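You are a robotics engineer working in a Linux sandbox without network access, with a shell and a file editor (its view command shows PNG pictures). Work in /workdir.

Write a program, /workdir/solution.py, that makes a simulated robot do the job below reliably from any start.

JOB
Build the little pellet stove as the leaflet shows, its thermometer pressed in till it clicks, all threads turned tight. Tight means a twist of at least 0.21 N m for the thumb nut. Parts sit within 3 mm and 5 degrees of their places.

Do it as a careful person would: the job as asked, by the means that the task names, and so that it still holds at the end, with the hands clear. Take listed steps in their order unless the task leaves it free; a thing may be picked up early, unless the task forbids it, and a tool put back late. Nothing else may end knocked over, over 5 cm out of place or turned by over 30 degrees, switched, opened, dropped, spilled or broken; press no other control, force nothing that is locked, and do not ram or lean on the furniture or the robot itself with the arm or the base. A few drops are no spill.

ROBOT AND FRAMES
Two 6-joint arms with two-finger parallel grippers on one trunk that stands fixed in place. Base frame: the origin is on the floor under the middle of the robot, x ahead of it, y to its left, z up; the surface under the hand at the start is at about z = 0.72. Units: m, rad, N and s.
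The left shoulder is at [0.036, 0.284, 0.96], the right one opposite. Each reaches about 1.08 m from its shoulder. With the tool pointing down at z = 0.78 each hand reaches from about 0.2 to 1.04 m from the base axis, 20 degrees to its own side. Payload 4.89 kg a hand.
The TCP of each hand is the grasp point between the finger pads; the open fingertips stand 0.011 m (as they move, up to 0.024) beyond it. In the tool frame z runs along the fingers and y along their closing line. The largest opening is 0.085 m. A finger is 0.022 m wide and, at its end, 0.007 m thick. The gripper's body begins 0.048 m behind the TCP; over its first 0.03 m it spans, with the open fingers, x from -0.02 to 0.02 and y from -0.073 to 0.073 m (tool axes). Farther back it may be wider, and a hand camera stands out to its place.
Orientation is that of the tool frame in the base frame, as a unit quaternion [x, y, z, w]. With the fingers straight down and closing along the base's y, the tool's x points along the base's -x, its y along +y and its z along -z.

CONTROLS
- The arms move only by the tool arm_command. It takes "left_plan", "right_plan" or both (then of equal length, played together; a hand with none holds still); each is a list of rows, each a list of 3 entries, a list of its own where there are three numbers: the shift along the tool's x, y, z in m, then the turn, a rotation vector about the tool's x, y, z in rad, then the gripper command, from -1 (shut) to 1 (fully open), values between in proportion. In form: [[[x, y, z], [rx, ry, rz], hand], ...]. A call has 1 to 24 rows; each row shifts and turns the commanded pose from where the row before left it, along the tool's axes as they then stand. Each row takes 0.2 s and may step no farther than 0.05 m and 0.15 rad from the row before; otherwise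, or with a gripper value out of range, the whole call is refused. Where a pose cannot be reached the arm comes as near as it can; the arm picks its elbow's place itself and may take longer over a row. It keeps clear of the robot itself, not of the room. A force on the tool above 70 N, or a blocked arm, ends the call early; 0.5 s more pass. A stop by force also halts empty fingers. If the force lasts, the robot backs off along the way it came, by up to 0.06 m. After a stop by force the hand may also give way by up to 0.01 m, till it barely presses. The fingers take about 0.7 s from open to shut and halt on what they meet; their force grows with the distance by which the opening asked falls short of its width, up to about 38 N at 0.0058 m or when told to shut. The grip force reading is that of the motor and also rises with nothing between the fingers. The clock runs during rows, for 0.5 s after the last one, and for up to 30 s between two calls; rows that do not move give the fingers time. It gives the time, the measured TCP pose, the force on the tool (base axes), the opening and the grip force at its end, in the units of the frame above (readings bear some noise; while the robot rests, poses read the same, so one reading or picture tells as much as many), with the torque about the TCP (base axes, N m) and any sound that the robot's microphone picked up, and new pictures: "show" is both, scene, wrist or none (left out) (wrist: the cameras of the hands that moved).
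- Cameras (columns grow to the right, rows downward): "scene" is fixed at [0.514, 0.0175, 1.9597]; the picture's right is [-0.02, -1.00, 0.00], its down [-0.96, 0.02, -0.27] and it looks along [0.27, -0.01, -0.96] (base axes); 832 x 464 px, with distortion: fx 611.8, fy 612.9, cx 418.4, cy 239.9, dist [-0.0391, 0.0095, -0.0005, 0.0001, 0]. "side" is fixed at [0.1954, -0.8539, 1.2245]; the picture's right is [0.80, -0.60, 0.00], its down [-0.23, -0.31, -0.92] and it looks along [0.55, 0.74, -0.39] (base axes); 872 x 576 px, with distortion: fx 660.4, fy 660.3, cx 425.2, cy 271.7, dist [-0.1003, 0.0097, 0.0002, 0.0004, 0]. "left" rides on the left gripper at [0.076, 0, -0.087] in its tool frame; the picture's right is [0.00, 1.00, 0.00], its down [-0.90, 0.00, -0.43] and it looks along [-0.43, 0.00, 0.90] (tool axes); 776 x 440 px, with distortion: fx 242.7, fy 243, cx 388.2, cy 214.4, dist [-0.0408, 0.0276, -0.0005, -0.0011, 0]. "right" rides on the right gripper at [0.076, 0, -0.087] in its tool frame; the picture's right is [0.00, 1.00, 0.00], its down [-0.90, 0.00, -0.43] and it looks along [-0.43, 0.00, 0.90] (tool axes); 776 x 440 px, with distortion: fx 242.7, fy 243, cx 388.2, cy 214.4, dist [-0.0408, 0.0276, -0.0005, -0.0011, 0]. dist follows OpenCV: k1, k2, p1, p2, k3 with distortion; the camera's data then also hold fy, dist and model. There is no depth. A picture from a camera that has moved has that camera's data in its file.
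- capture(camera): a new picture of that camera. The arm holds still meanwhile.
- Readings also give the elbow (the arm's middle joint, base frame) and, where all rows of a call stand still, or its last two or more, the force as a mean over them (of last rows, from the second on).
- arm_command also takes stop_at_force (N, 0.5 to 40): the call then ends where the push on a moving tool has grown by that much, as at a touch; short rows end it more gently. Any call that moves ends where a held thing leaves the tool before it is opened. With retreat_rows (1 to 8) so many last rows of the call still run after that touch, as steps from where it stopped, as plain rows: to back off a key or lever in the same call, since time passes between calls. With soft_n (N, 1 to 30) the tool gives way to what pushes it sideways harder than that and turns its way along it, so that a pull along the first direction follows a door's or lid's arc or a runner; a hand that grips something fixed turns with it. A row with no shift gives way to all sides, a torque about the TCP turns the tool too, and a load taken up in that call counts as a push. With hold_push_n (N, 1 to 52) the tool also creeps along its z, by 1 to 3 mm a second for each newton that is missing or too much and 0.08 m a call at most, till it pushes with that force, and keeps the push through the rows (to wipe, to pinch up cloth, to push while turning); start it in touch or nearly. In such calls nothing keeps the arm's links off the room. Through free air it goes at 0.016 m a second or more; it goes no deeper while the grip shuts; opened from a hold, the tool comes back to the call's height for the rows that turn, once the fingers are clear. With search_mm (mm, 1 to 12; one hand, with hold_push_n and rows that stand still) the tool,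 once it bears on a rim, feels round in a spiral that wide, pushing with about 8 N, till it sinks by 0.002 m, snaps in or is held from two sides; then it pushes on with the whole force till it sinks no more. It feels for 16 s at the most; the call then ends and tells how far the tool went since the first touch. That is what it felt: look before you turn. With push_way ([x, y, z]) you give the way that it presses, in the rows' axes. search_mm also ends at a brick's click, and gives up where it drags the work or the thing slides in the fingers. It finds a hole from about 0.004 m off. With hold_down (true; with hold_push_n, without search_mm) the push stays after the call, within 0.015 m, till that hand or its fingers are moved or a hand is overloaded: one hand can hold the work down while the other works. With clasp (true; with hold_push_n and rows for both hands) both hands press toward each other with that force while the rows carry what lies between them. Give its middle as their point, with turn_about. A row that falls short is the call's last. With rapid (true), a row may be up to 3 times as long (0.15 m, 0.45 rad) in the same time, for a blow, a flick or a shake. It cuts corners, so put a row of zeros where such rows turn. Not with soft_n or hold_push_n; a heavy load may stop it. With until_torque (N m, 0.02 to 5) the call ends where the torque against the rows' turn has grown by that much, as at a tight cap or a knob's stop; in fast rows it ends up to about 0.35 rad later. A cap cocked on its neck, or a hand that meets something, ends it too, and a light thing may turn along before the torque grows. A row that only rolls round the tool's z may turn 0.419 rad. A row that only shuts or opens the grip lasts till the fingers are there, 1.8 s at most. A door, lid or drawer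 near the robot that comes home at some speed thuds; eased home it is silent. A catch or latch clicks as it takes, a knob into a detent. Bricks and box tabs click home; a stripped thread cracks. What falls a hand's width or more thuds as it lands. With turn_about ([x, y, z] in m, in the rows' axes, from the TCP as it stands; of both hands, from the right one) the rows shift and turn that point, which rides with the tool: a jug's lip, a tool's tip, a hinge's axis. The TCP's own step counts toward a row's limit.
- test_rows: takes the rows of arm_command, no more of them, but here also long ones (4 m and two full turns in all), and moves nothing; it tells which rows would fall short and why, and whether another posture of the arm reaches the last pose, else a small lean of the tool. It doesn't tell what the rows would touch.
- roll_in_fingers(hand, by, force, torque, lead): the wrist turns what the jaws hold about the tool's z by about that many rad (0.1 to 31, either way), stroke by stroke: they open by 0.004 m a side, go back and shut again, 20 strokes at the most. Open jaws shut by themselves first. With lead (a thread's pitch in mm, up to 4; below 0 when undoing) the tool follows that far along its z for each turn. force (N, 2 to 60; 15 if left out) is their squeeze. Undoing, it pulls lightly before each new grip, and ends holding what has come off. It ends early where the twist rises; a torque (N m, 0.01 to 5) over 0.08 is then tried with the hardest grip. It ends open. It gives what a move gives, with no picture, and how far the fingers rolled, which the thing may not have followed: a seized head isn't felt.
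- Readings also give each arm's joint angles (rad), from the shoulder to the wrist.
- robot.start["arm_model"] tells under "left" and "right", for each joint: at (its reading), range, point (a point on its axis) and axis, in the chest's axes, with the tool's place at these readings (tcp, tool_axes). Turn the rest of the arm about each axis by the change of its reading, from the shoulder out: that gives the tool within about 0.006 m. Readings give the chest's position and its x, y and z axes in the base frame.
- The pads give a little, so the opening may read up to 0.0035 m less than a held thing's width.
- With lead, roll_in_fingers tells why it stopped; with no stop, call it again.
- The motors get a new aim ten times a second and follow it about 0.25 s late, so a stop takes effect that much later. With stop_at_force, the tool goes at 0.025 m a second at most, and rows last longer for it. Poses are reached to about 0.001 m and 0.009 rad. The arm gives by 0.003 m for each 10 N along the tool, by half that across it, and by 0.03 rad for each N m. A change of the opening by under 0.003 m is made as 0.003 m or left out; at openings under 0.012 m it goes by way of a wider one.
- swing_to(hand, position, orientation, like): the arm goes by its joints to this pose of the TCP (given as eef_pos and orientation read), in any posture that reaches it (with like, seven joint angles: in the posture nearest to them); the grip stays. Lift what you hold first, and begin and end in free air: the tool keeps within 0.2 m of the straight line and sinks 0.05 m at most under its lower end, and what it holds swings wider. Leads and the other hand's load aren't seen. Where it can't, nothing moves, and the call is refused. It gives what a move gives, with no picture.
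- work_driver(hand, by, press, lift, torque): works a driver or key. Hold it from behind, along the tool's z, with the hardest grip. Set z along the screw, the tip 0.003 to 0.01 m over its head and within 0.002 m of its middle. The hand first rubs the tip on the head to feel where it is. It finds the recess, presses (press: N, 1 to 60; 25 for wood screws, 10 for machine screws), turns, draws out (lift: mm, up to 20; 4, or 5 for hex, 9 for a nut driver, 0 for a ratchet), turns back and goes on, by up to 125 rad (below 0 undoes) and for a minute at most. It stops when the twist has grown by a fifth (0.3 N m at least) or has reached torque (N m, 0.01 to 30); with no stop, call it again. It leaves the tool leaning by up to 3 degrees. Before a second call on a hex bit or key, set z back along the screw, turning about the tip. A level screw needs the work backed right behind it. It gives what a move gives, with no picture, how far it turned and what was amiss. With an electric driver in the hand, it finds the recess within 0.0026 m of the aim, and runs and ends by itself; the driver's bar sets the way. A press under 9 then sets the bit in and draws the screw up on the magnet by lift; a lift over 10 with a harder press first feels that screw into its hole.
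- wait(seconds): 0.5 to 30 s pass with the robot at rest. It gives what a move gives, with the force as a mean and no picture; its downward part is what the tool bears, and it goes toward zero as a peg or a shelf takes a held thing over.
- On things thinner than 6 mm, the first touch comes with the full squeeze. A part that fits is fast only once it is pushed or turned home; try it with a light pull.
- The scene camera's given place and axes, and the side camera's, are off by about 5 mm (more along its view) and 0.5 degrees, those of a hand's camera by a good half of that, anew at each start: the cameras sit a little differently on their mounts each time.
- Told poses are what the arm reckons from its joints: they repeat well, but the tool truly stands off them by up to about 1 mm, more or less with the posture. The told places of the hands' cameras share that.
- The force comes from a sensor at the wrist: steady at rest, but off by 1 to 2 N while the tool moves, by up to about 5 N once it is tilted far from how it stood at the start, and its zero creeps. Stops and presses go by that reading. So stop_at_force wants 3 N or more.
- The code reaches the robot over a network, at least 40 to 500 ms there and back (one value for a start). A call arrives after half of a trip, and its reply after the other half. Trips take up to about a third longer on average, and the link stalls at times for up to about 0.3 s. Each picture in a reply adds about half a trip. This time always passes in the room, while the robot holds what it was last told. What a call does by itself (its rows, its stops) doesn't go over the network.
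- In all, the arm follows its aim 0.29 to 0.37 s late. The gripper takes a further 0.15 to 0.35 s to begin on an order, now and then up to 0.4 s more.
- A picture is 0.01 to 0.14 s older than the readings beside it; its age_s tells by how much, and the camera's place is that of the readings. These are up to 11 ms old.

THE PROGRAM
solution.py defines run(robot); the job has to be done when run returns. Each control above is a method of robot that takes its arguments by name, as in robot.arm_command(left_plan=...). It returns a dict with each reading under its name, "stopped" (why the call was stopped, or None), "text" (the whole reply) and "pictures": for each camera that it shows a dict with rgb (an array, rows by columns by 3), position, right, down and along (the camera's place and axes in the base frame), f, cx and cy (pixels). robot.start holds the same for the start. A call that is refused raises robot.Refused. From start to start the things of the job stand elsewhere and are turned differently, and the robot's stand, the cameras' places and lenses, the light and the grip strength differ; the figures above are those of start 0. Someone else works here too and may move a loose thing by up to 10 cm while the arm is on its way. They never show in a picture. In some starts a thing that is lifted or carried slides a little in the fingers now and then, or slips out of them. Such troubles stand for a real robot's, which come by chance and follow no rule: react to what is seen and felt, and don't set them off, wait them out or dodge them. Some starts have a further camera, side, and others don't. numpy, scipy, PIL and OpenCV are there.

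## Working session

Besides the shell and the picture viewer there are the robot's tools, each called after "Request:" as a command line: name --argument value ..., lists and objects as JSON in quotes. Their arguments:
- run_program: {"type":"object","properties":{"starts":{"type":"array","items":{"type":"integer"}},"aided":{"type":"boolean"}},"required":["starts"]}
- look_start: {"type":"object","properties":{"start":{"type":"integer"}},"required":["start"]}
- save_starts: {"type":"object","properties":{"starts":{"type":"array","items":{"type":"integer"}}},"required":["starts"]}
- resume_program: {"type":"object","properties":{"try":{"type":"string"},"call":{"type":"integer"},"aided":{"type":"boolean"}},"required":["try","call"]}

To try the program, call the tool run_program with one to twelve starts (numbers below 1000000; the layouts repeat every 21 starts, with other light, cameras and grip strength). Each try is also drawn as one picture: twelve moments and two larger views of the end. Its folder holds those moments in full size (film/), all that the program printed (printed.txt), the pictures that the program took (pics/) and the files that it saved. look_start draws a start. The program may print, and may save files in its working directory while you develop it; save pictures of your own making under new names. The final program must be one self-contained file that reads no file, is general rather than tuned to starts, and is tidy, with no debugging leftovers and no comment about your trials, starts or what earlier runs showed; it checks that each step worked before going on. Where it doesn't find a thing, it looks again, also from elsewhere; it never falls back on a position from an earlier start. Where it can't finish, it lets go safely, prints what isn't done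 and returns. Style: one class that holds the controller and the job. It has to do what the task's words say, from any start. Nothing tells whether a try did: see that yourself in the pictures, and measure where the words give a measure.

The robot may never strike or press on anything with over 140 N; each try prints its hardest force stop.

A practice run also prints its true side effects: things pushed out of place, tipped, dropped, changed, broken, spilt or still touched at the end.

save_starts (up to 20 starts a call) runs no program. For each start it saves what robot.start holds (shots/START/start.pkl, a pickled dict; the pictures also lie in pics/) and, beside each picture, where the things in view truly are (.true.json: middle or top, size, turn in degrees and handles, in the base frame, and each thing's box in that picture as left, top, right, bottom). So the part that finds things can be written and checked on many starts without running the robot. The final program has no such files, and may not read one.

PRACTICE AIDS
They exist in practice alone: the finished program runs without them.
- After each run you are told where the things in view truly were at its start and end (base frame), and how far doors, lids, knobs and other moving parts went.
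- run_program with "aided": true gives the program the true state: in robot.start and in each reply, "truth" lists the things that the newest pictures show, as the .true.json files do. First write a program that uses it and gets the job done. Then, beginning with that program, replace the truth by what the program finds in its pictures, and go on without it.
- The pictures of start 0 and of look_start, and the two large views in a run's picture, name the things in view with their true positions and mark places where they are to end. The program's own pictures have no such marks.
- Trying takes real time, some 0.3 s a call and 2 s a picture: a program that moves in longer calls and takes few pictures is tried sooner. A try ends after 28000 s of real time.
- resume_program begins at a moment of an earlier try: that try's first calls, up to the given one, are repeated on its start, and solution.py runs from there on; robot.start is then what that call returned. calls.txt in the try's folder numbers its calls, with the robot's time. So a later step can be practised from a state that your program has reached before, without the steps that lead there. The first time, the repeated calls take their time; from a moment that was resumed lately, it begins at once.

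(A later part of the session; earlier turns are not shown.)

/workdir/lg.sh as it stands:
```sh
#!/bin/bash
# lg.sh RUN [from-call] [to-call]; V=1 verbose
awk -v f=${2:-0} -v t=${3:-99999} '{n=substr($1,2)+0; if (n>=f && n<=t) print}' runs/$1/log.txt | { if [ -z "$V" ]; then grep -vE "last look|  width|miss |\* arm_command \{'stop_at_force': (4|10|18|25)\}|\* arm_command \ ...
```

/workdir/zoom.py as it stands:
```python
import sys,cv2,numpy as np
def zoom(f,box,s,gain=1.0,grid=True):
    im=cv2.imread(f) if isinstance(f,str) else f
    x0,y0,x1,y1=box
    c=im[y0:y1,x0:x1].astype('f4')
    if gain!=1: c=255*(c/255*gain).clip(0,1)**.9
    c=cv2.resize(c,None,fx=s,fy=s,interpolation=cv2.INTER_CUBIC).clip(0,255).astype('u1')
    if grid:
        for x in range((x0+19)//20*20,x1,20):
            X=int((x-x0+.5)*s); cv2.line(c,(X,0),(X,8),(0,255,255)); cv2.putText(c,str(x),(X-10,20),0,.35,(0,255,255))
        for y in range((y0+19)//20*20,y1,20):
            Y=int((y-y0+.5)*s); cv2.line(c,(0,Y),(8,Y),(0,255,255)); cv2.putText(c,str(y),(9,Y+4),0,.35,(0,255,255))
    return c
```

View /workdir/start0/pics/000_side.png

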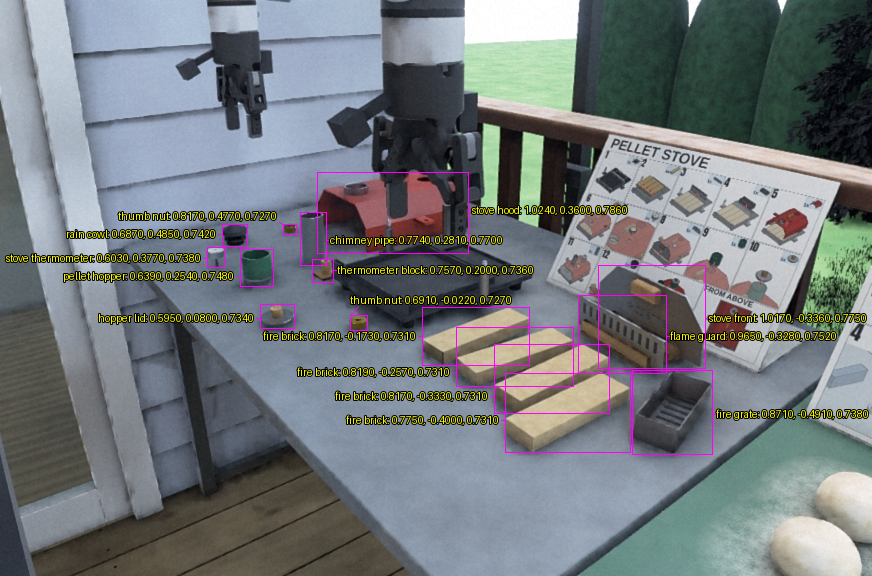

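```bash
cd /workdir; ls runs/022_start84 | head -40; W=200 ./lg.sh 022_start84 0 400 | head -220; ls tmp
```

```text
calls.txt
film
film.png
log.txt
pics
printed.txt
solution.py
state_119.pkl
state_146.pkl
state_164.pkl
state_181.pkl
state_198.pkl
state_216.pkl
state_253.pkl
state_26.pkl
state_276.pkl
state_284.pkl
state_299.pkl
state_314.pkl
state_358.pkl
state_386.pkl
state_397.pkl
state_401.pkl
state_99.pkl
[3] search base
[3]   find base 0.57 of [0.56 0.57 0.56 0.29 0.27] (884.5 23.7 720.0 | 0.16) 
[3] table (1.7 1.9 0.0 | -0.02) 0.66
[7]   find base 0.62 of [0.62] (886.4 30.3 720.0 | -0.29) 
[7] table (1.1 1.8 0.0 | 0.32) 0.68
[9]   find hood 0.74 of [0.74 0.55 0.16 0.54 0.74] (1021.2 359.9 720.0 | -1.33) err [ 0.7 -0.2 -0.3] yaw -91.0
[9]   find full rack 0.66 of [0.66 0.63 0.63 0.28 0.27] (998.9 -331.4 720.0 | -7.21) 
[9]   find brick 0.72 of [0.62 0.72 0.67] (776.9 -398.8 720.0 | -1.32) err [1.9 1.2 0. ] yaw -91.0
[9]   find brick 0.67 of [0.62 0.67 0.6 ] (818.6 -172.4 720.0 | 0.06) err [1.6 0.6 0. ] yaw -90.0
[9]   find brick 0.62 of [0.62 0.6  0.59] (818.5 -331.9 720.0 | 0.02) err [1.5 1.1 0. ] yaw -90.0
[9]   find brick 0.60 of [0.6  0.59 0.6 ] (820.2 -255.7 720.0 | -6.39) err [1.2 1.3 0. ] yaw -96.0
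[9]   find grate 0.62 of [0.62 0.36 0.47] (872.6 -489.6 720.0 | -76.05) err [ 1.6  1.4 -0.3] yaw 14.0
[9]   find hopper 0.52 of [0.52 0.22 0.5 ] (641.2 253.9 720.0 | 0.02) err [ 2.2 -0.1  0.6] yaw -155.0
[9]   find nut 0.88 of [0.88 0.77 0.25] (693.1 -21.3 720.0 | 0.02) err [2.1 0.7 0.5] yaw 91.0
[9]   find nut 0.77 of [0.77 0.25 0.  ] (818.6 476.4 720.0 | 0.02) err [ 1.6 -0.6  0.5] yaw -96.0
[9]   find stand 0.70 of [0.7  0.33 0.19] (757.9 200.1 720.0 | 0.52) 
[9]   find lid 0.86 of [0.86 0.32 0.24] (596.6 80.2 720.0 | 0.02) err [ 1.6  0.2 -1. ] yaw -39.0
[9]   find thermometer 0.76 of [0.76 0.33 0.39] (604.2 376.0 720.0 | 0.02) err [ 1.2 -1.   0.6] yaw 145.0
[9]   find cowl 0.76 of [0.76 0.29 0.26] (688.2 483.0 720.0 | 0.02) err [ 1.2 -2.   0. ] yaw -160.0
[9]   find chimney 0.89 of [0.89 0.23 0.26] (775.3 280.3 720.0 | 0.02) err [ 1.3 -0.7  0. ] yaw -75.0
[17] calibrated left 4 0.72 (-1.4 3.4 -0.2 | -0.16 -0.07 -0.04) (885.2 30.9 720.0 | 0.14)
[26] calibrated right 4 0.74 (1.6 -1.7 -2.6 | -0.10 0.02 0.01) (884.3 31.0 720.0 | -0.14)
[26] == checkpoint survey t 94.3 real 110
[26] work place 0.35 (721.8 2.7 720.0 | -0.14) ['brick', 'nut', 'lid']
[26] take brick right lean 0 open 0.08
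[28]   find brick 0.94 of [0.94] (816.8 -172.0 720.0 | -0.14) err [-0.2  1.   0. ] yaw -90.0
[32] park brick (617.7 -268.0 720.0 | 60.06)
[35]   hold 0.47 (0.0 0.7 0.0 | -0.00 -0.03 0.02) 0.81 (-1.0 0.8 0.7 | -0.01 0.01 0.01) F [ 0.2 -0.1 -3.5]
[40]   find brick 0.78 of [0.78] (617.7 -267.6 720.0 | 60.30) err [-0.3  1.4  0. ] yaw -30.0
[40] take nut right lean 0 open 0.058
[42]   find nut 0.72 of [0.72] (690.7 -20.7 720.0 | 0.02) err [-0.3  1.3  0.5] yaw 91.0
[46] park nut (557.6 -178.1 720.0 | 0.02)
[49]   hold 0.69 (-0.3 0.4 -0.2 | -0.00) 0.83 (-1.3 0.6 1.0 | -0.00 -0.32 -0.00) F [-0.2  0.6  0.1]
[54]   find nut 0.70 of [0.7] (556.2 -178.6 720.0 | 0.02) err [-0.8  1.4  0.5] yaw 91.0
[54] take lid left lean 0 open 0.049
[57]   find lid 0.77 of [0.77] (594.6 80.9 720.0 | 0.02) err [-0.4  0.9 -1. ] yaw -39.0
[61] park lid (557.5 211.9 720.0 | 0.02)
[64]   hold 0.62 (0.1 0.2 -0.0 | -0.00) 0.53 (0.4 0.2 -0.5 | -0.00 0.41 -0.00) F [ 0.4 -0.6 -0.3]
[69]   find lid 0.77 of [0.77] (558.2 212.6 720.0 | 0.02) err [ 0.2  0.6 -1. ] yaw -39.0
[69] take base left lean 0 open 0.034
[71]   find base 0.60 of [0.6] (885.6 31.0 720.0 | 0.19) 
[77]   dragged [18.   3.8  0.5] None
[81]   find base 0.64 of [0.64] (729.8 14.8 720.0 | 0.83) 
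[90] calibrated right 4 0.74 (1.7 -1.5 -2.6 | -0.08 -0.01 0.00) (728.8 14.8 720.0 | 0.49)
[99] calibrated left 4 0.72 (-1.4 3.7 -0.3 | -0.12 -0.09 -0.05) (729.7 14.5 720.0 | 0.81)
[99] == checkpoint near t 281.8 real 276
[99] take brick right lean 0 open 0.08
[102]   find brick 0.79 of [0.79] (617.7 -267.4 720.0 | 60.36) err [-0.3  1.6  0. ] yaw -30.0
[109]   hold 0.66 (0.7 0.5 0.2 | 0.02) 0.94 (0.8 0.7 1.3 | -0.00 0.24 0.00) F [ 0.7 -0.7 -3.3]
[109]   parent base 0.62 (-0.7 0.4 0.0 | -0.21)
[111]   hold 0.96 (-0.1 -0.1 -0.4 | 0.00 0.01 -0.03) 0.95 (-0.2 -0.1 -0.6 | -0.05) F [ 0.5  0.  -2.8]
[111]   parent base 0.67 (0.1 0.0 0.0 | -0.03)
[115]   lowered F [ 0.8  0.5 -3.3] M [-0.08, 0.12, 0.02] [0.651 0.072 3.047]
[116]   hold 0.95 (-0.1 -0.1 -0.1 | 0.00 0.01 -0.02) 0.95 (-0.1 -0.1 -0.1 | 0.00 0.06 -0.02) F [ 0.4  0.8 -3.4]
[116]   before release [ 0.756 -0.032  3.21 ] 0.1
[119]   parent base 0.71 (-0.2 -0.1 0.0 | -0.05)
[119]   seat brick 1.0 1.0 [ 0.429 -0.004 -0.061] 0.4 err [-0.5  0.8 -0.1] yaw -89.0
[119] == checkpoint step 0 brick t 329.1 real 318
[119] take brick right lean 0 open 0.068
[121]   find brick 0.83 of [0.83] (818.6 -256.0 720.0 | -6.65) err [-0.4  1.   0. ] yaw -96.0
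[124]   backing out None
[125] take brick right lean 0 open 0.08
[127]   find brick 0.01 of [0.01] (824.6 -261.5 720.0 | -7.49) err [ 7.6 71.5  0. ] yaw -90.0
[127]   find brick 0.00 of [] - 
[127]   find brick 0.71 of [0.71 0.48 0.36] (891.2 -188.2 720.0 | -5.68) err [0.2 0.8 0. ] yaw -96.0
[127] take brick right lean 0 open 0.08
[129]   find brick 0.89 of [0.89] (890.7 -188.3 720.0 | -5.79) err [-0.3  0.7  0. ] yaw -96.0
[136]   hold 0.94 (0.1 0.4 0.2 | -0.00 -0.02 -0.04) 0.95 (0.1 0.4 0.5 | -0.00 0.08 -0.05) F [ 0.2  0.1 -2.9]
[136]   parent base 0.62 (0.3 -0.0 0.0 | -0.03)
[138]   hold 0.95 (-0.3 0.3 -0.2 | -0.00 0.03 -0.04) 0.95 (-0.4 0.3 -0.2 | -0.00 0.18 -0.04) F [ 0.7 -0.7 -3.2]
[138]   parent base 0.59 (0.2 -0.3 0.0 | 0.01)
[142]   lowered F [ 0.6  0.5 -3.1] M [-0.04, 0.08, 0.03] [ 0.081 -0.302  3.22 ]
[143]   hold 0.95 (0.3 0.1 0.2 | -0.00 0.01 -0.04) 0.96 (0.3 0.1 0.3 | -0.00 0.11 -0.04) F [ 0.   0.5 -2.9]
[143]   before release [-0.113 -0.17   3.159] 0.2
[146]   parent base 0.65 (-0.3 0.1 0.0 | -0.02)
[146]   seat brick 0.99 1.0 [ 0.091 -0.341 -0.465] 0.4 err [-0.2  0.5 -0.5] yaw -89.0
[146] == checkpoint step 1 brick t 388.8 real 366
[146] take brick right lean 0 open 0.06
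[148]   find brick 0.80 of [0.8] (774.6 -399.2 720.0 | -1.67) err [-0.4  0.8  0. ] yaw -91.0
[155]   hold 0.83 (-0.3 0.7 0.4 | -0.00 -0.02 0.05) 0.77 (-0.2 0.6 1.2 | -0.00 -0.27 0.01) F [ 0.1 -0.2 -2.6]
[155]   parent base 0.65 (-0.1 0.2 0.0 | 0.01)
[157]   hold 0.93 (0.1 0.1 0.2 | -0.00 -0.01 0.07) 0.88 (0.2 0.0 0.6 | 0.00 -0.05 0.06) F [ 0.4  0.8 -3.3]
[157]   parent base 0.68 (-0.0 0.0 0.0 | -0.03)
[160]   lowered F [-0.1  0.3 -2.3] M [-0.05, -0.01, 0.01] [ 0.705 -0.489 11.257]
[161]   hold 0.94 (-0.2 0.1 0.1 | -0.00 0.05 0.01) 0.94 (-0.2 0.1 0.3 | -0.00 0.41 0.03) F [-0.4  0.8 -2.2]
[161]   before release [ 0.757 -0.403 11.19 ] 0.4
[164]   parent base 0.65 (-0.1 0.1 0.0 | 0.03)
[164]   seat brick 0.99 0.99 [ 0.798 -0.46  -1.262] 0.7 err [-0.7  0.6 -1.3] yaw -90.0
[164] == checkpoint step 2 brick t 429.4 real 400
[164] take brick right lean 0 open 0.08
[166]   find brick 0.77 of [0.77] (816.8 -332.1 720.0 | -0.18) err [-0.2  0.9  0. ] yaw -90.0
[173]   hold 0.68 (-0.1 0.4 0.2 | 0.03) 0.68 (0.0 0.4 1.0 | -0.00 -0.25 0.01) F [ 0.2 -0.5 -3.3]
[173]   parent base 0.72 (0.2 -0.2 0.0 | 0.02)
[175]   hold 0.88 (0.2 0.3 0.3 | -0.00 -0.01 0.04) 0.87 (0.3 0.3 0.7 | -0.00 -0.12 0.04) F [ 0.8 -0.2 -2.9]
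[175]   parent base 0.64 (-0.1 0.1 0.0 | -0.02)
[177]   lowered F [ 0.9 -0.1 -2.8] M [0.01, 0.14, 0.02] [ 0.463 -0.031 10.306]
[178]   hold 0.93 (0.1 -0.1 0.3 | 0.00 0.01 -0.00) 0.94 (0.1 -0.1 0.6 | 0.00 0.29 0.00) F [ 0.6  0.1 -2.6]
[178]   before release [ 0.35  -0.13  10.123] 0.4
[181]   parent base 0.73 (-0.0 -0.2 0.0 | -0.00)
[181]   seat brick 0.76 0.99 [ 0.44  -0.043 -2.072] 1.2 err [-0.6  0.7 -2.1] yaw -89.0
[181] == checkpoint step 3 brick t 469.1 real 435
[181] take guard right lean 0 open 0.013
[183]   find guard 0.65 of [0.65] (966.0 -327.0 726.0 | -0.25 -3.49 -8.25) err [-0.6  1.2 -0. ] tilt 3 yaw -98.0
[190]   hold 0.54 (0.1 0.3 -0.0 | 0.05) 0.54 (0.3 0.4 0.2 | 0.00 -0.77 0.04) F [ 0.5 -0.1 -0.5]
[190]   parent base 0.64 (-0.3 0.0 0.0 | -0.02)
[192]   hold 0.86 (-0.1 0.4 0.0 | 0.06) 0.86 (-0.2 0.4 -0.3 | 0.00 -0.55 0.06) F [ 0.5 -0.4 -0.9]
[192]   parent base 0.65 (-0.0 0.3 0.0 | -0.01)
[194]   lowered F [ 0.2 -0.9 -0.4] M [0.01, 0.0, 0.03] [0.416 0.137 0.519]
[195]   hold 0.95 (-0.0 0.1 -0.0 | 0.04) 0.96 (-0.2 0.1 -1.2 | 0.00 0.19 0.03) F [0.  0.  0.3]
[195]   before release [0.387 0.154 0.442] 0.2
[198]   parent base 0.76 (-0.0 -0.3 0.0 | 0.01)
[198]   seat guard 0.56 0.9 [-1.979  0.22  -0.233] 2.4 err [-2.3  1.5 -0.3] tilt 5 yaw -89.0
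[198] == checkpoint step 4 guard t 508.5 real 477
[198] take grate right lean 0 open 0.033
[200]   find grate 0.63 of [0.63] (870.8 -490.1 720.0 | -76.48) err [-0.2  0.9 -0.3] yaw 14.0
[207]   hold 0.65 (-1.0 0.1 -0.5 | -0.01 -0.04 0.02) 0.66 (-1.1 0.1 -0.3 | -0.00 -0.31 -0.00) F [ 0.7 -0.1 -1.3]
[207]   parent base 0.51 (-0.0 0.2 0.0 | -0.01)
[209]   hold 0.67 (-0.1 0.1 0.0 | 0.00) 0.66 (-0.2 0.1 0.3 | -0.00 -0.08 0.00) F [-0.3  0.1 -1. ]
[209]   parent base 0.53 (-0.0 0.3 0.0 | 0.03)
[212]   lowered F [ 0.9 -0.2 -0.5] M [0.06, 0.08, 0.02] [0.036 0.194 0.701]
[213]   hold 0.67 (-0.2 0.1 -0.1 | -0.00 -0.01 0.01) 0.65 (-0.3 0.1 0.3 | -0.00 -0.32 0.00) F [ 0.7  0.1 -0.9]
[213]   before release [0.186 0.391 0.909] 0.2
[216]   parent base 0.53 (-0.0 -0.2 0.0 | -0.06)
[216]   seat grate 0.75 0.76 [-0.661  0.512  0.182] 0.6 err [-1.3  1.2 -0.1] yaw 90.0
[216] == checkpoint step 5 grate t 550.9 real 514
[216] take hood left lean 22 open 0.047
[219]   find hood 0.70 of [0.7] (1020.4 361.0 720.0 | -1.14) err [-0.1  0.9 -0.3] yaw -91.0
[226]   hold 0.59 (0.1 0.2 0.1 | -0.02 -0.02 -0.01) 0.62 (-0.7 0.3 1.1 | -0.02 0.91 0.00) F [ 0.5  0.  -7.2]
[228]   hold 0.58 (0.2 0.1 0.1 | -0.01 0.02 -0.01) 0.66 (-0.5 0.3 0.6 | -0.02 0.91 0.01) F [ 0.1  0.2 -7.1]
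[232]   lowered F [ 1.8 -0.5 -6.5] M [-0.21, -0.05, -0.13] [-0.158 -0.731 22.171]
[233]   lowered F [ 1.9 -0.9 -5. ] M [-0.22, -0.04, -0.07] [ 0.77  -0.841 18.284]
[234]   hold 0.28 (0.2 0.1 0.0 | 0.00 0.03 0.01) 0.44 (-1.0 -0.1 -0.3 | 0.02 1.74 -0.02) F [ 2.7  0.4 -4. ]
[234]   before release [-2.315 -1.134 19.849] 1.9
[237]   hold 0.54 (0.2 -0.1 0.1 | 0.02 -0.03 -0.01) 0.55 (0.4 -0.0 -0.1 | 0.02 -0.19 -0.01) F [ 0.   0.1 -7.6]
[240]   lowered F [ 0.  -0.4 -6.2] M [-0.18, 0.14, -0.02] [-0.951  0.005 23.973]
[241]   searched F [-0.5  0.2 -3.9] [ 4.783 -1.177 16.658]
[242]   lowered F [-0.2 -0.3 -5.9] M [-0.07, -0.39, 0.05] [ 5.046 -1.545 16.56 ]
[243]   hold 0.26 (0.0 0.0 -0.0 | 0.00 0.01 -0.01) 0.52 (-0.6 0.2 0.8 | -0.01 3.39 0.01) F [-1.7 -0.1 -7.4]
[243]   before release [-1.652 -1.296 17.04 ] 3.4
[246]   hold 0.59 (-0.0 0.1 -0.0 | 0.01 -0.08 -0.02) 0.66 (-0.1 0.1 -0.1 | 0.01 -0.46 0.01) F [-0.2  0.4 -7.6]
[248]   lowered F [ 1.  -0.5 -6.3] M [-0.24, 0.1, -0.06] [ 0.129 -1.562 23.529]
[249]   searched F [-1.3  0.8 -5.8] [14.021  0.677 -0.526]
[250]   hold 0.26 (0.0 0.1 -0.0 | 0.01) 0.58 (-1.0 0.2 -0.6 | 0.01 5.36 0.03) F [-1.3 -0.1 -6. ]
[250]   before release [2.636 0.625 1.14 ] 0.4
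[253]   seat hood 0.52 0.7 [1.468 0.37  0.945] 0.5 err [-0.   0.5  0.7] yaw -89.0
[253] == checkpoint step 6 hood t 650.5 real 620
[253] take nut right lean 0 open 0.058
[256]   find nut 0.72 of [0.72] (556.0 -178.8 720.0 | 0.02) err [-1.   1.2  0.5] yaw 91.0
[263]   hold 0.67 (-0.3 0.2 -0.1 | -0.00 0.01 -0.00) 0.88 (-1.5 0.4 1.3 | -0.00 -0.20 -0.00) F [ 0.6 -0.5  0.4]
[265]   hold 0.93 (-0.1 0.3 -0.1 | -0.00 -0.01 -0.00) 0.91 (-0.4 0.2 0.3 | -0.00 -0.46 -0.00) F [0.1 0.1 0.6]
[269]   lowered F [0.4 0.4 1.9] M [-0.08, 0.01, 0.01] [0.964 0.244 6.35 ]
[270]   hold 0.92 (0.2 0.1 0.2 | -0.00) 0.92 (0.3 0.1 0.1 | -0.00 0.11 -0.00) F [0.2 0.5 1.6]
[270]   before release [0.715 0.248 6.179] 0.1
[271]   rolled 18.326 [-0.775 -2.064  2.075]
[272]   rolled 15.708 [-1.064 -3.942 -0.916]
[273]   rolled 3.962 [ 0.544  1.202 -1.212]
[276]   seat nut 0.75 0.73 [-0.158  0.524 -1.322] 0.2 err [-0.6  1.5 -0.8] yaw 78.0
[276] == checkpoint step 7 nut t 863.8 real 870
[276] take nut left lean 7 open 0.058
[279]   find nut 0.73 of [0.73] (817.7 478.3 720.0 | 0.02) err [0.7 1.3 0.5] yaw -96.0
[283] park nut (827.4 422.1 720.0 | -44.98)
[284] SETBACK there is no clear way
[284] == checkpoint setback t 888.6 real 893
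[287]   hold 0.77 (0.3 0.3 0.3 | -0.00 0.01 -0.00) 0.80 (-0.1 0.3 1.3 | -0.00 -0.01 -0.00) F [ 0.4  0.1 -0.5]
[292]   find nut 0.73 of [0.73] (817.2 478.3 720.0 | 0.02) err [0.2 1.3 0.5] yaw -97.0
[292] take nut left lean 7 open 0.058
[294]   find nut 0.73 of [0.73] (817.0 478.2 720.0 | 0.02) err [-0.   1.2  0.5] yaw -97.0
[298] park nut (827.4 422.1 720.0 | -44.98)
[299] SETBACK there is no clear way
[299] == checkpoint setback t 923.6 real 929
[302]   hold 0.68 (-0.1 0.2 -0.0 | 0.00) 0.77 (-1.0 0.4 1.1 | -0.00 0.58 0.00) F [ 0.4  0.2 -0.4]
[307]   find nut 0.70 of [0.7] (816.7 478.8 720.0 | 0.02) err [-0.3  0.8  0.5] yaw -98.0
[307] take nut left lean 7 open 0.058
[309]   find nut 0.74 of [0.74] (816.7 478.8 720.0 | 0.02) err [-0.3  0.8  0.5] yaw -98.0
[313] park nut (827.4 422.1 720.0 | -44.98)
[314] SETBACK there is no clear way
[314] == checkpoint setback t 958.4 real 963
[317]   hold 0.58 (-0.1 0.1 -0.1 | 0.00) 0.87 (-1.8 0.5 1.9 | -0.00 -0.39 -0.00) F [ 0.7  0.4 -0.3]
[322]   find nut 0.74 of [0.74] (815.8 476.8 720.0 | 0.02) err [-0.2  0.8  0.5] yaw -99.0
[322] take nut left lean 7 open 0.058
[324]   find nut 0.74 of [0.74] (815.4 476.9 720.0 | 0.02) err [-0.6  0.9  0.5] yaw -99.0
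[328] park nut (827.4 422.1 720.0 | -44.98)
[331]   hold 0.57 (-0.2 0.4 -0.1 | -0.00) 0.80 (-1.0 0.6 1.0 | -0.00 -0.40 0.00) F [ 0.1  0.2 -0.5]
[336]   find nut 0.72 of [0.72] (826.6 421.6 720.0 | -44.98) err [0.6 0.6 0.5] yaw -145.0
[336] take nut left lean 0 open 0.058
[338]   find nut 0.65 of [0.65] (826.3 421.4 720.0 | -44.98) err [0.3 0.4 0.5] yaw -145.0
[346]   hold 0.77 (0.2 0.4 0.2 | -0.00) 0.88 (-0.8 0.6 1.6 | 0.00 0.25 -0.00) F [ 1.1  0.4 -0.6]
[348]   hold 0.92 (0.0 0.1 0.1 | -0.00) 0.91 (-0.1 0.1 0.2 | 0.00 0.09 -0.00) F [ 0.8 -0.2 -0.1]
[350]   lowered F [1.  0.1 1.2] M [0.01, 0.18, 0.02] [-0.228 -0.244 11.488]
[351]   searched F [0.7 0.1 0.8] [ 2.623 -1.082  6.29 ]
[352]   hold 0.93 (0.1 -0.1 0.1 | 0.00 0.02 0.00) 0.88 (0.5 -0.1 -0.5 | 0.00 1.05 0.00) F [ 1.1 -0.3  0.3]
[352]   before release [ 2.516 -1.049  6.204] 0.3
[353]   rolled 18.326 [ 0.148 -1.966  2.401]
[354]   rolled 15.708 [ 0.448 -2.009 -0.201]
[355]   rolled 3.526 [ 2.536 -1.447 -1.205]
[358]   seat nut 0.64 0.78 [ 1.448 -0.793 -1.436] 1.2 err [ 0.3  0.2 -0.9] yaw 151.0
[358] == checkpoint step 8 nut t 1216.1 real 1241
[358] take thermometer left lean 0 open 0.064
[360]   find thermometer 0.73 of [0.73] (603.5 378.2 720.0 | -127.98) err [0.5 1.2 0.6] yaw 145.0
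[368]   hold 0.78 (0.1 -0.1 0.0 | -0.00) 0.79 (0.3 -0.1 -0.1 | 0.00 -1.26 -0.00) F [ 0.7 -0.1 -0.7]
[368]   parent hood 0.64 (1.0 0.0 0.0 | 0.14)
[370]   hold 0.77 (-0.2 -0.1 -0.2 | -0.00 -0.01 -0.00) 0.84 (0.1 -0.1 -0.5 | 0.00 -1.70 -0.00) F [ 0.9  0.5 -0.5]
[370]   parent hood 0.64 (0.2 0.1 0.0 | 0.06)
[372]   lowered F [ 0.7  0.1 -0.3] M [-0.02, 0.05, 0.0] [ 0.355 -0.46  15.271]
[373]   lowered F [-1.5  0.3 14.7] M [-0.05, 0.18, 0.0] [ 0.244 -0.238  7.771]
[374]   hold 0.76 (-0.2 -0.0 -0.2 | -0.00 -0.01 -0.00) 0.87 (0.5 -0.0 -1.0 | 0.00 -1.95 0.00) F [-1.3  0.  14.6]
[374]   before release [-0.159  0.247  8.781] 1.9
[380]   pressed 15 6.9 [-0.4  2.  14. ] []
[381]   pressed 25 5.9 [-2.1  2.9 24. ] []
[382]   pressed 35 -0.9 [-5.1  7.3 35.4] ['heard: snap']
[386]   parent hood 0.79 (0.4 0.2 0.0 | 0.04)
[386]   seat thermometer 0.8 0.79 [0.7   0.408 2.491] 0.9 err [-0.7  1.2  3.6] yaw -88.0
[386] == checkpoint step 9 thermometer t 1286.8 real 1315
[386] take front right lean 7 open 0.079
[389]   find front 0.60 of [0.6] (1027.8 -336.4 725.5 | -0.35 -4.92 -8.52) err [-0.1  1.4 -0.4] tilt 5 yaw -98.0
[397]   hold 0.69 (-0.0 0.1 -0.0 | -0.02 0.03 0.00) 0.68 (-0.4 0.1 0.4 | -0.02 0.37 0.00) F [ 0.   0.3 -1.3]
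[397]   parent base 0.24 (0.3 0.0 0.0 | 0.02)
[397]   find base 0.00 of [0.18] - 
[397]   find base 0.00 of [] - 
[397]   find base 0.12 of [0.09 0.11 0.12 0.1  0.18] (754.4 -24.7 720.0 | -178.52) 
a.png
b.png
base.pkl
colours.py
det.py
g1.py
g2.py
g3.py
g4.py
g5.py
hood.pkl
m.png
m17.pkl
m_base.py
m_cowl.py
m_hood.py
m_plates.py
m_small.py
o010.png
o013.png
off.py
reach.py
room.py
src_v1
t.py
t1.py
t2.py
t3.py
t4.py
t5.py
t6.py
tri1.py
z1.py
z2.py
z_collect.py
```

```bash
cd /workdir; ls runs/022_start84/pics | wc -l; ls runs/022_start84/pics | tail -8; du -sh runs/022_start84 runs; df -h /workdir | tail -1; grep -c "show" runs/022_start84/calls.txt; tail -3 runs/022_start84/calls.txt | cut -c1-200; cat dev.py mont.py truth.py
```

```text
250
444_right.json
444_right.png
447_right.json
447_right.png
453_right.json
453_right.png
457_right.json
457_right.png
72M	runs/022_start84
656M	runs
/dev/vda        252G  2.4G   79G   3% /
0
401 1347.1 s arm_command
402 1353.4 s arm_command
403 1355.5 s arm_command
import glob,json,os,sys,pickle,time
exec(''.join(open(f).read() for f in sorted(glob.glob('/workdir/src/[a-c]*.py'))))
from mont import mont
from zoom import zoom
np.set_printoptions(precision=4,suppress=True,linewidth=160)
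MOUNT=frame((.076,0,-.0865)); MOUNT[:3,:3]=np.array([[0,1,0],[-.9029,0,-.4299],[-.4299,0,.9029]]).T
def newmount(k=1): return Record(fix=np.eye(4),slack=np.array([.003]*3+[.005]*3)*k)
def loadview(f,mount,hand=None):
    d=json.load(open(f[:-4]+'.json')); d['rgb']=cv2.imread(f)[...,::-1]
    v=make_view(d,mount,[]); v.file=f; v.tool=v.told@inverse(MOUNT)
    if hand is not None: v.hands=[(hand,v.tool)]
    return v
def draw(v,items,s=3,gain=1.0,pad=15,box=None,maxw=780):
    im=cv2.imread(v.file) if hasattr(v,'file') else (v.image-12).clip(0,255).astype('u1')[...,::-1]
    E=[(visible_edges(v,sh,p),p) for sh,p in items]; E=[(e,edge_pixels(e,p)[0]) for e,p in E if len(e.points)]
    if box is None:
        if not E: return im[:50,:50]
        A=np.vstack([p for e,p in E]); box=[*np.maximum(A.min(0)-pad,0).astype(int),*np.minimum(A.max(0)+pad,im.shape[1::-1]).astype(int)]
    s=min(s,maxw/(box[2]-box[0]),maxw*.75/(box[3]-box[1]))
    c=np.ascontiguousarray(zoom(im,box,s,gain,False))
    for e,P in E:
        for p,sg in zip(P,e.sign):
            q=(p-box[:2]+.5)*s-.5; cv2.circle(c,tuple((q*8).astype(int)),6,(0,255,0) if sg else (0,255,255),-1,cv2.LINE_AA,3)
    return c
def fitdims(build,P,names,groups,mounts,iters=(4,3,3,2,2,1.5,1.5),prior=3.):
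    """groups: list of dict(views,pose,slack); P in mm"""
    P=dict(P); P0=dict(P)
    for reach in iters:
        sh=build(P); J=[];r=[];w=[]
        dsh=[]
        for n in names:
            for eps in(1e-3,-1e-3):
                s2=build({**P,n:P[n]+eps})
                if len(s2.points)==len(sh.points): break
            dsh.append((s2,eps))
        N=len(names)+6*len(groups)+6*len(mounts)
        for gi,g in enumerate(groups):
            for v in g['views']:
                e=visible_edges(v,sh,g['pose'],g.get('others',()))
                if len(e.points)<5: continue
                eye=carry(inverse(g['pose']),camera_pose(v)[:3,3]); allp=outline_points(sh,eye)[0]
                from scipy.spatial import cKDTree
                idx=cKDTree(allp).query(e.points)[1]
                f,nm,cl,_=match_edges(e,g["pose"],reach)
                def m(pts,pose,cam): return np.sum((project(v,carry(inverse(cam)@pose,pts))-f)*nm,1)
                cam=camera_pose(v); m0=m(e.points,g['pose'],cam); j=np.zeros((len(m0),N))
                for k,(s2,eps) in enumerate(dsh):
                    p2=outline_points(s2,eye)[0]
                    if len(p2)==len(allp): j[:,k]=(m(p2[idx],g['pose'],cam)-m0)/eps
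                for k in range(6):
                    d=np.eye(6)[k]*1e-5; D=frame(d[:3],d[3:])
                    j[:,len(names)+6*gi+k]=(m(e.points,g['pose']@D,cam)-m0)/1e-5
                    for mi,mo in enumerate(mounts):
                        if mo is v.mount: j[:,len(names)+6*len(groups)+6*mi+k]=(m(e.points,g['pose'],cam@D)-m0)/1e-5
                J.append(j);r.append(m0);w.append(cl)
        J=np.vstack(J);r=np.concatenate(r);cl=np.concatenate(w)
        sp=np.concatenate([[prior]*len(names)]+[np.array(g['slack'])+1e-9 for g in groups]+[m.slack for m in mounts])
        x0=np.concatenate([[P[n]-P0[n] for n in names],np.zeros(6*len(groups))]+[np.r_[m.fix[:3,3],turn_of(m.fix)] for m in mounts])
        st=np.zeros(N)
        for _ in range(6):
            l=r+J@st; w=cl/(1+(l/(.35*reach))**2)**2; H=(J.T*w)@J+np.diag(sp**-2.); st=-np.linalg.solve(H,(J.T*w)@r+x0/sp**2)
        for k,n in enumerate(names): P[n]+=st[k]
        for gi,g in enumerate(groups): g['pose']=g['pose']@frame(*st[len(names)+6*gi:][:6].reshape(2,3))
        for mi,mo in enumerate(mounts): mo.fix=mo.fix@frame(*st[len(names)+6*len(groups)+6*mi:][:6].reshape(2,3))
    l=r+J@st; sd=np.sqrt(np.diag(np.linalg.inv(H)))
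    print('n',len(r),'share',np.mean(cl*(abs(l)<1)).round(3),'mad',np.median(abs(l[cl>.5])).round(3))
    print(', '.join(f'{n}={P[n]:.2f}'+('?' if sd[k]>.4 else '') for k,n in enumerate(names)))
    for g in groups: print('pose',g['pose'][:3,3],np.degrees(turn_of(g['pose'])).round(2))
    for m in mounts: print('mount',(m.fix[:3,3]*1e3).round(2),np.degrees(turn_of(m.fix)).round(2))
    return P
hand_model=gripper
def pics(run,lo,hi,cam='[lr]*t'):
    "picture files whose time lies between the calls lo and hi"
    T={int(l.split()[0]):float(l.split()[1]) for l in open(f'/workdir/runs/{run}/calls.txt') if l.split()[0].isdigit()}
    out=[]
    for f in sorted(glob.glob(f'/workdir/runs/{run}/pics/*_{cam}.png')):
        j=json.load(open(f[:-4]+'.json')); t=j.get('time_s',j.get('time'))
        if t is None: raise SystemExit(j)
        if T[lo]-.06<=t<=T[hi]+.06: out.append(f)
    return out
import sys,cv2,numpy as np
def mont(files,out,cols=2,scale=1.0,crop=None):
    ims=[]
    for f in files:
        im=cv2.imread(f) if isinstance(f,str) else f
        if im is None: continue
        if crop: im=im[crop[1]:crop[3],crop[0]:crop[2]]
        im=cv2.resize(im,None,fx=scale,fy=scale,interpolation=cv2.INTER_CUBIC if scale>1 else cv2.INTER_AREA)
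        if isinstance(f,str): cv2.putText(im,f[-28:],(3,14),0,0.45,(0,255,255),1)
        ims.append(im)
    h=max(i.shape[0] for i in ims); w=max(i.shape[1] for i in ims)
    rows=(len(ims)+cols-1)//cols
    M=np.zeros((rows*h,cols*w,3),np.uint8)
    for k,i in enumerate(ims): M[(k//cols)*h:(k//cols)*h+i.shape[0],(k%cols)*w:(k%cols)*w+i.shape[1]]=i
    cv2.imwrite(out,M)
if __name__=='__main__':
    out=sys.argv[1]; cols=int(sys.argv[2]); sc=float(sys.argv[3]); fs=sys.argv[4:]
    crop=None
    if ',' in fs[0]: crop=[int(x) for x in fs[0].split(',')]; fs=fs[1:]
    mont(fs,out,cols,sc,crop)
import json,glob
def truth(i):
    out=[];seen=set()
    for f in glob.glob(f'/workdir/shots/{i}/pics/*.true.json'):
        for t in json.load(open(f))['things']:
            k=(t['name'],tuple(t['centre']))
            if k not in seen: seen.add(k); out.append(t)
    return out
import numpy as np
STAND={12:None,15:(.807,.3),17:(.607,.25)}
def stand(i):
    if i%21==12: return (0,0,0)
    i%=21
    for t in truth(i):
        if t['name']=='thermometer block': return (*t['centre'][:2],np.radians(t['yaw']+90))
    for j in(i+21,i+42,i+63):
        for t in truth(j):
            if t['name']=='thermometer block': return (*t['centre'][:2],np.radians(t['yaw']+90))
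    return (*STAND[i],0.)
```

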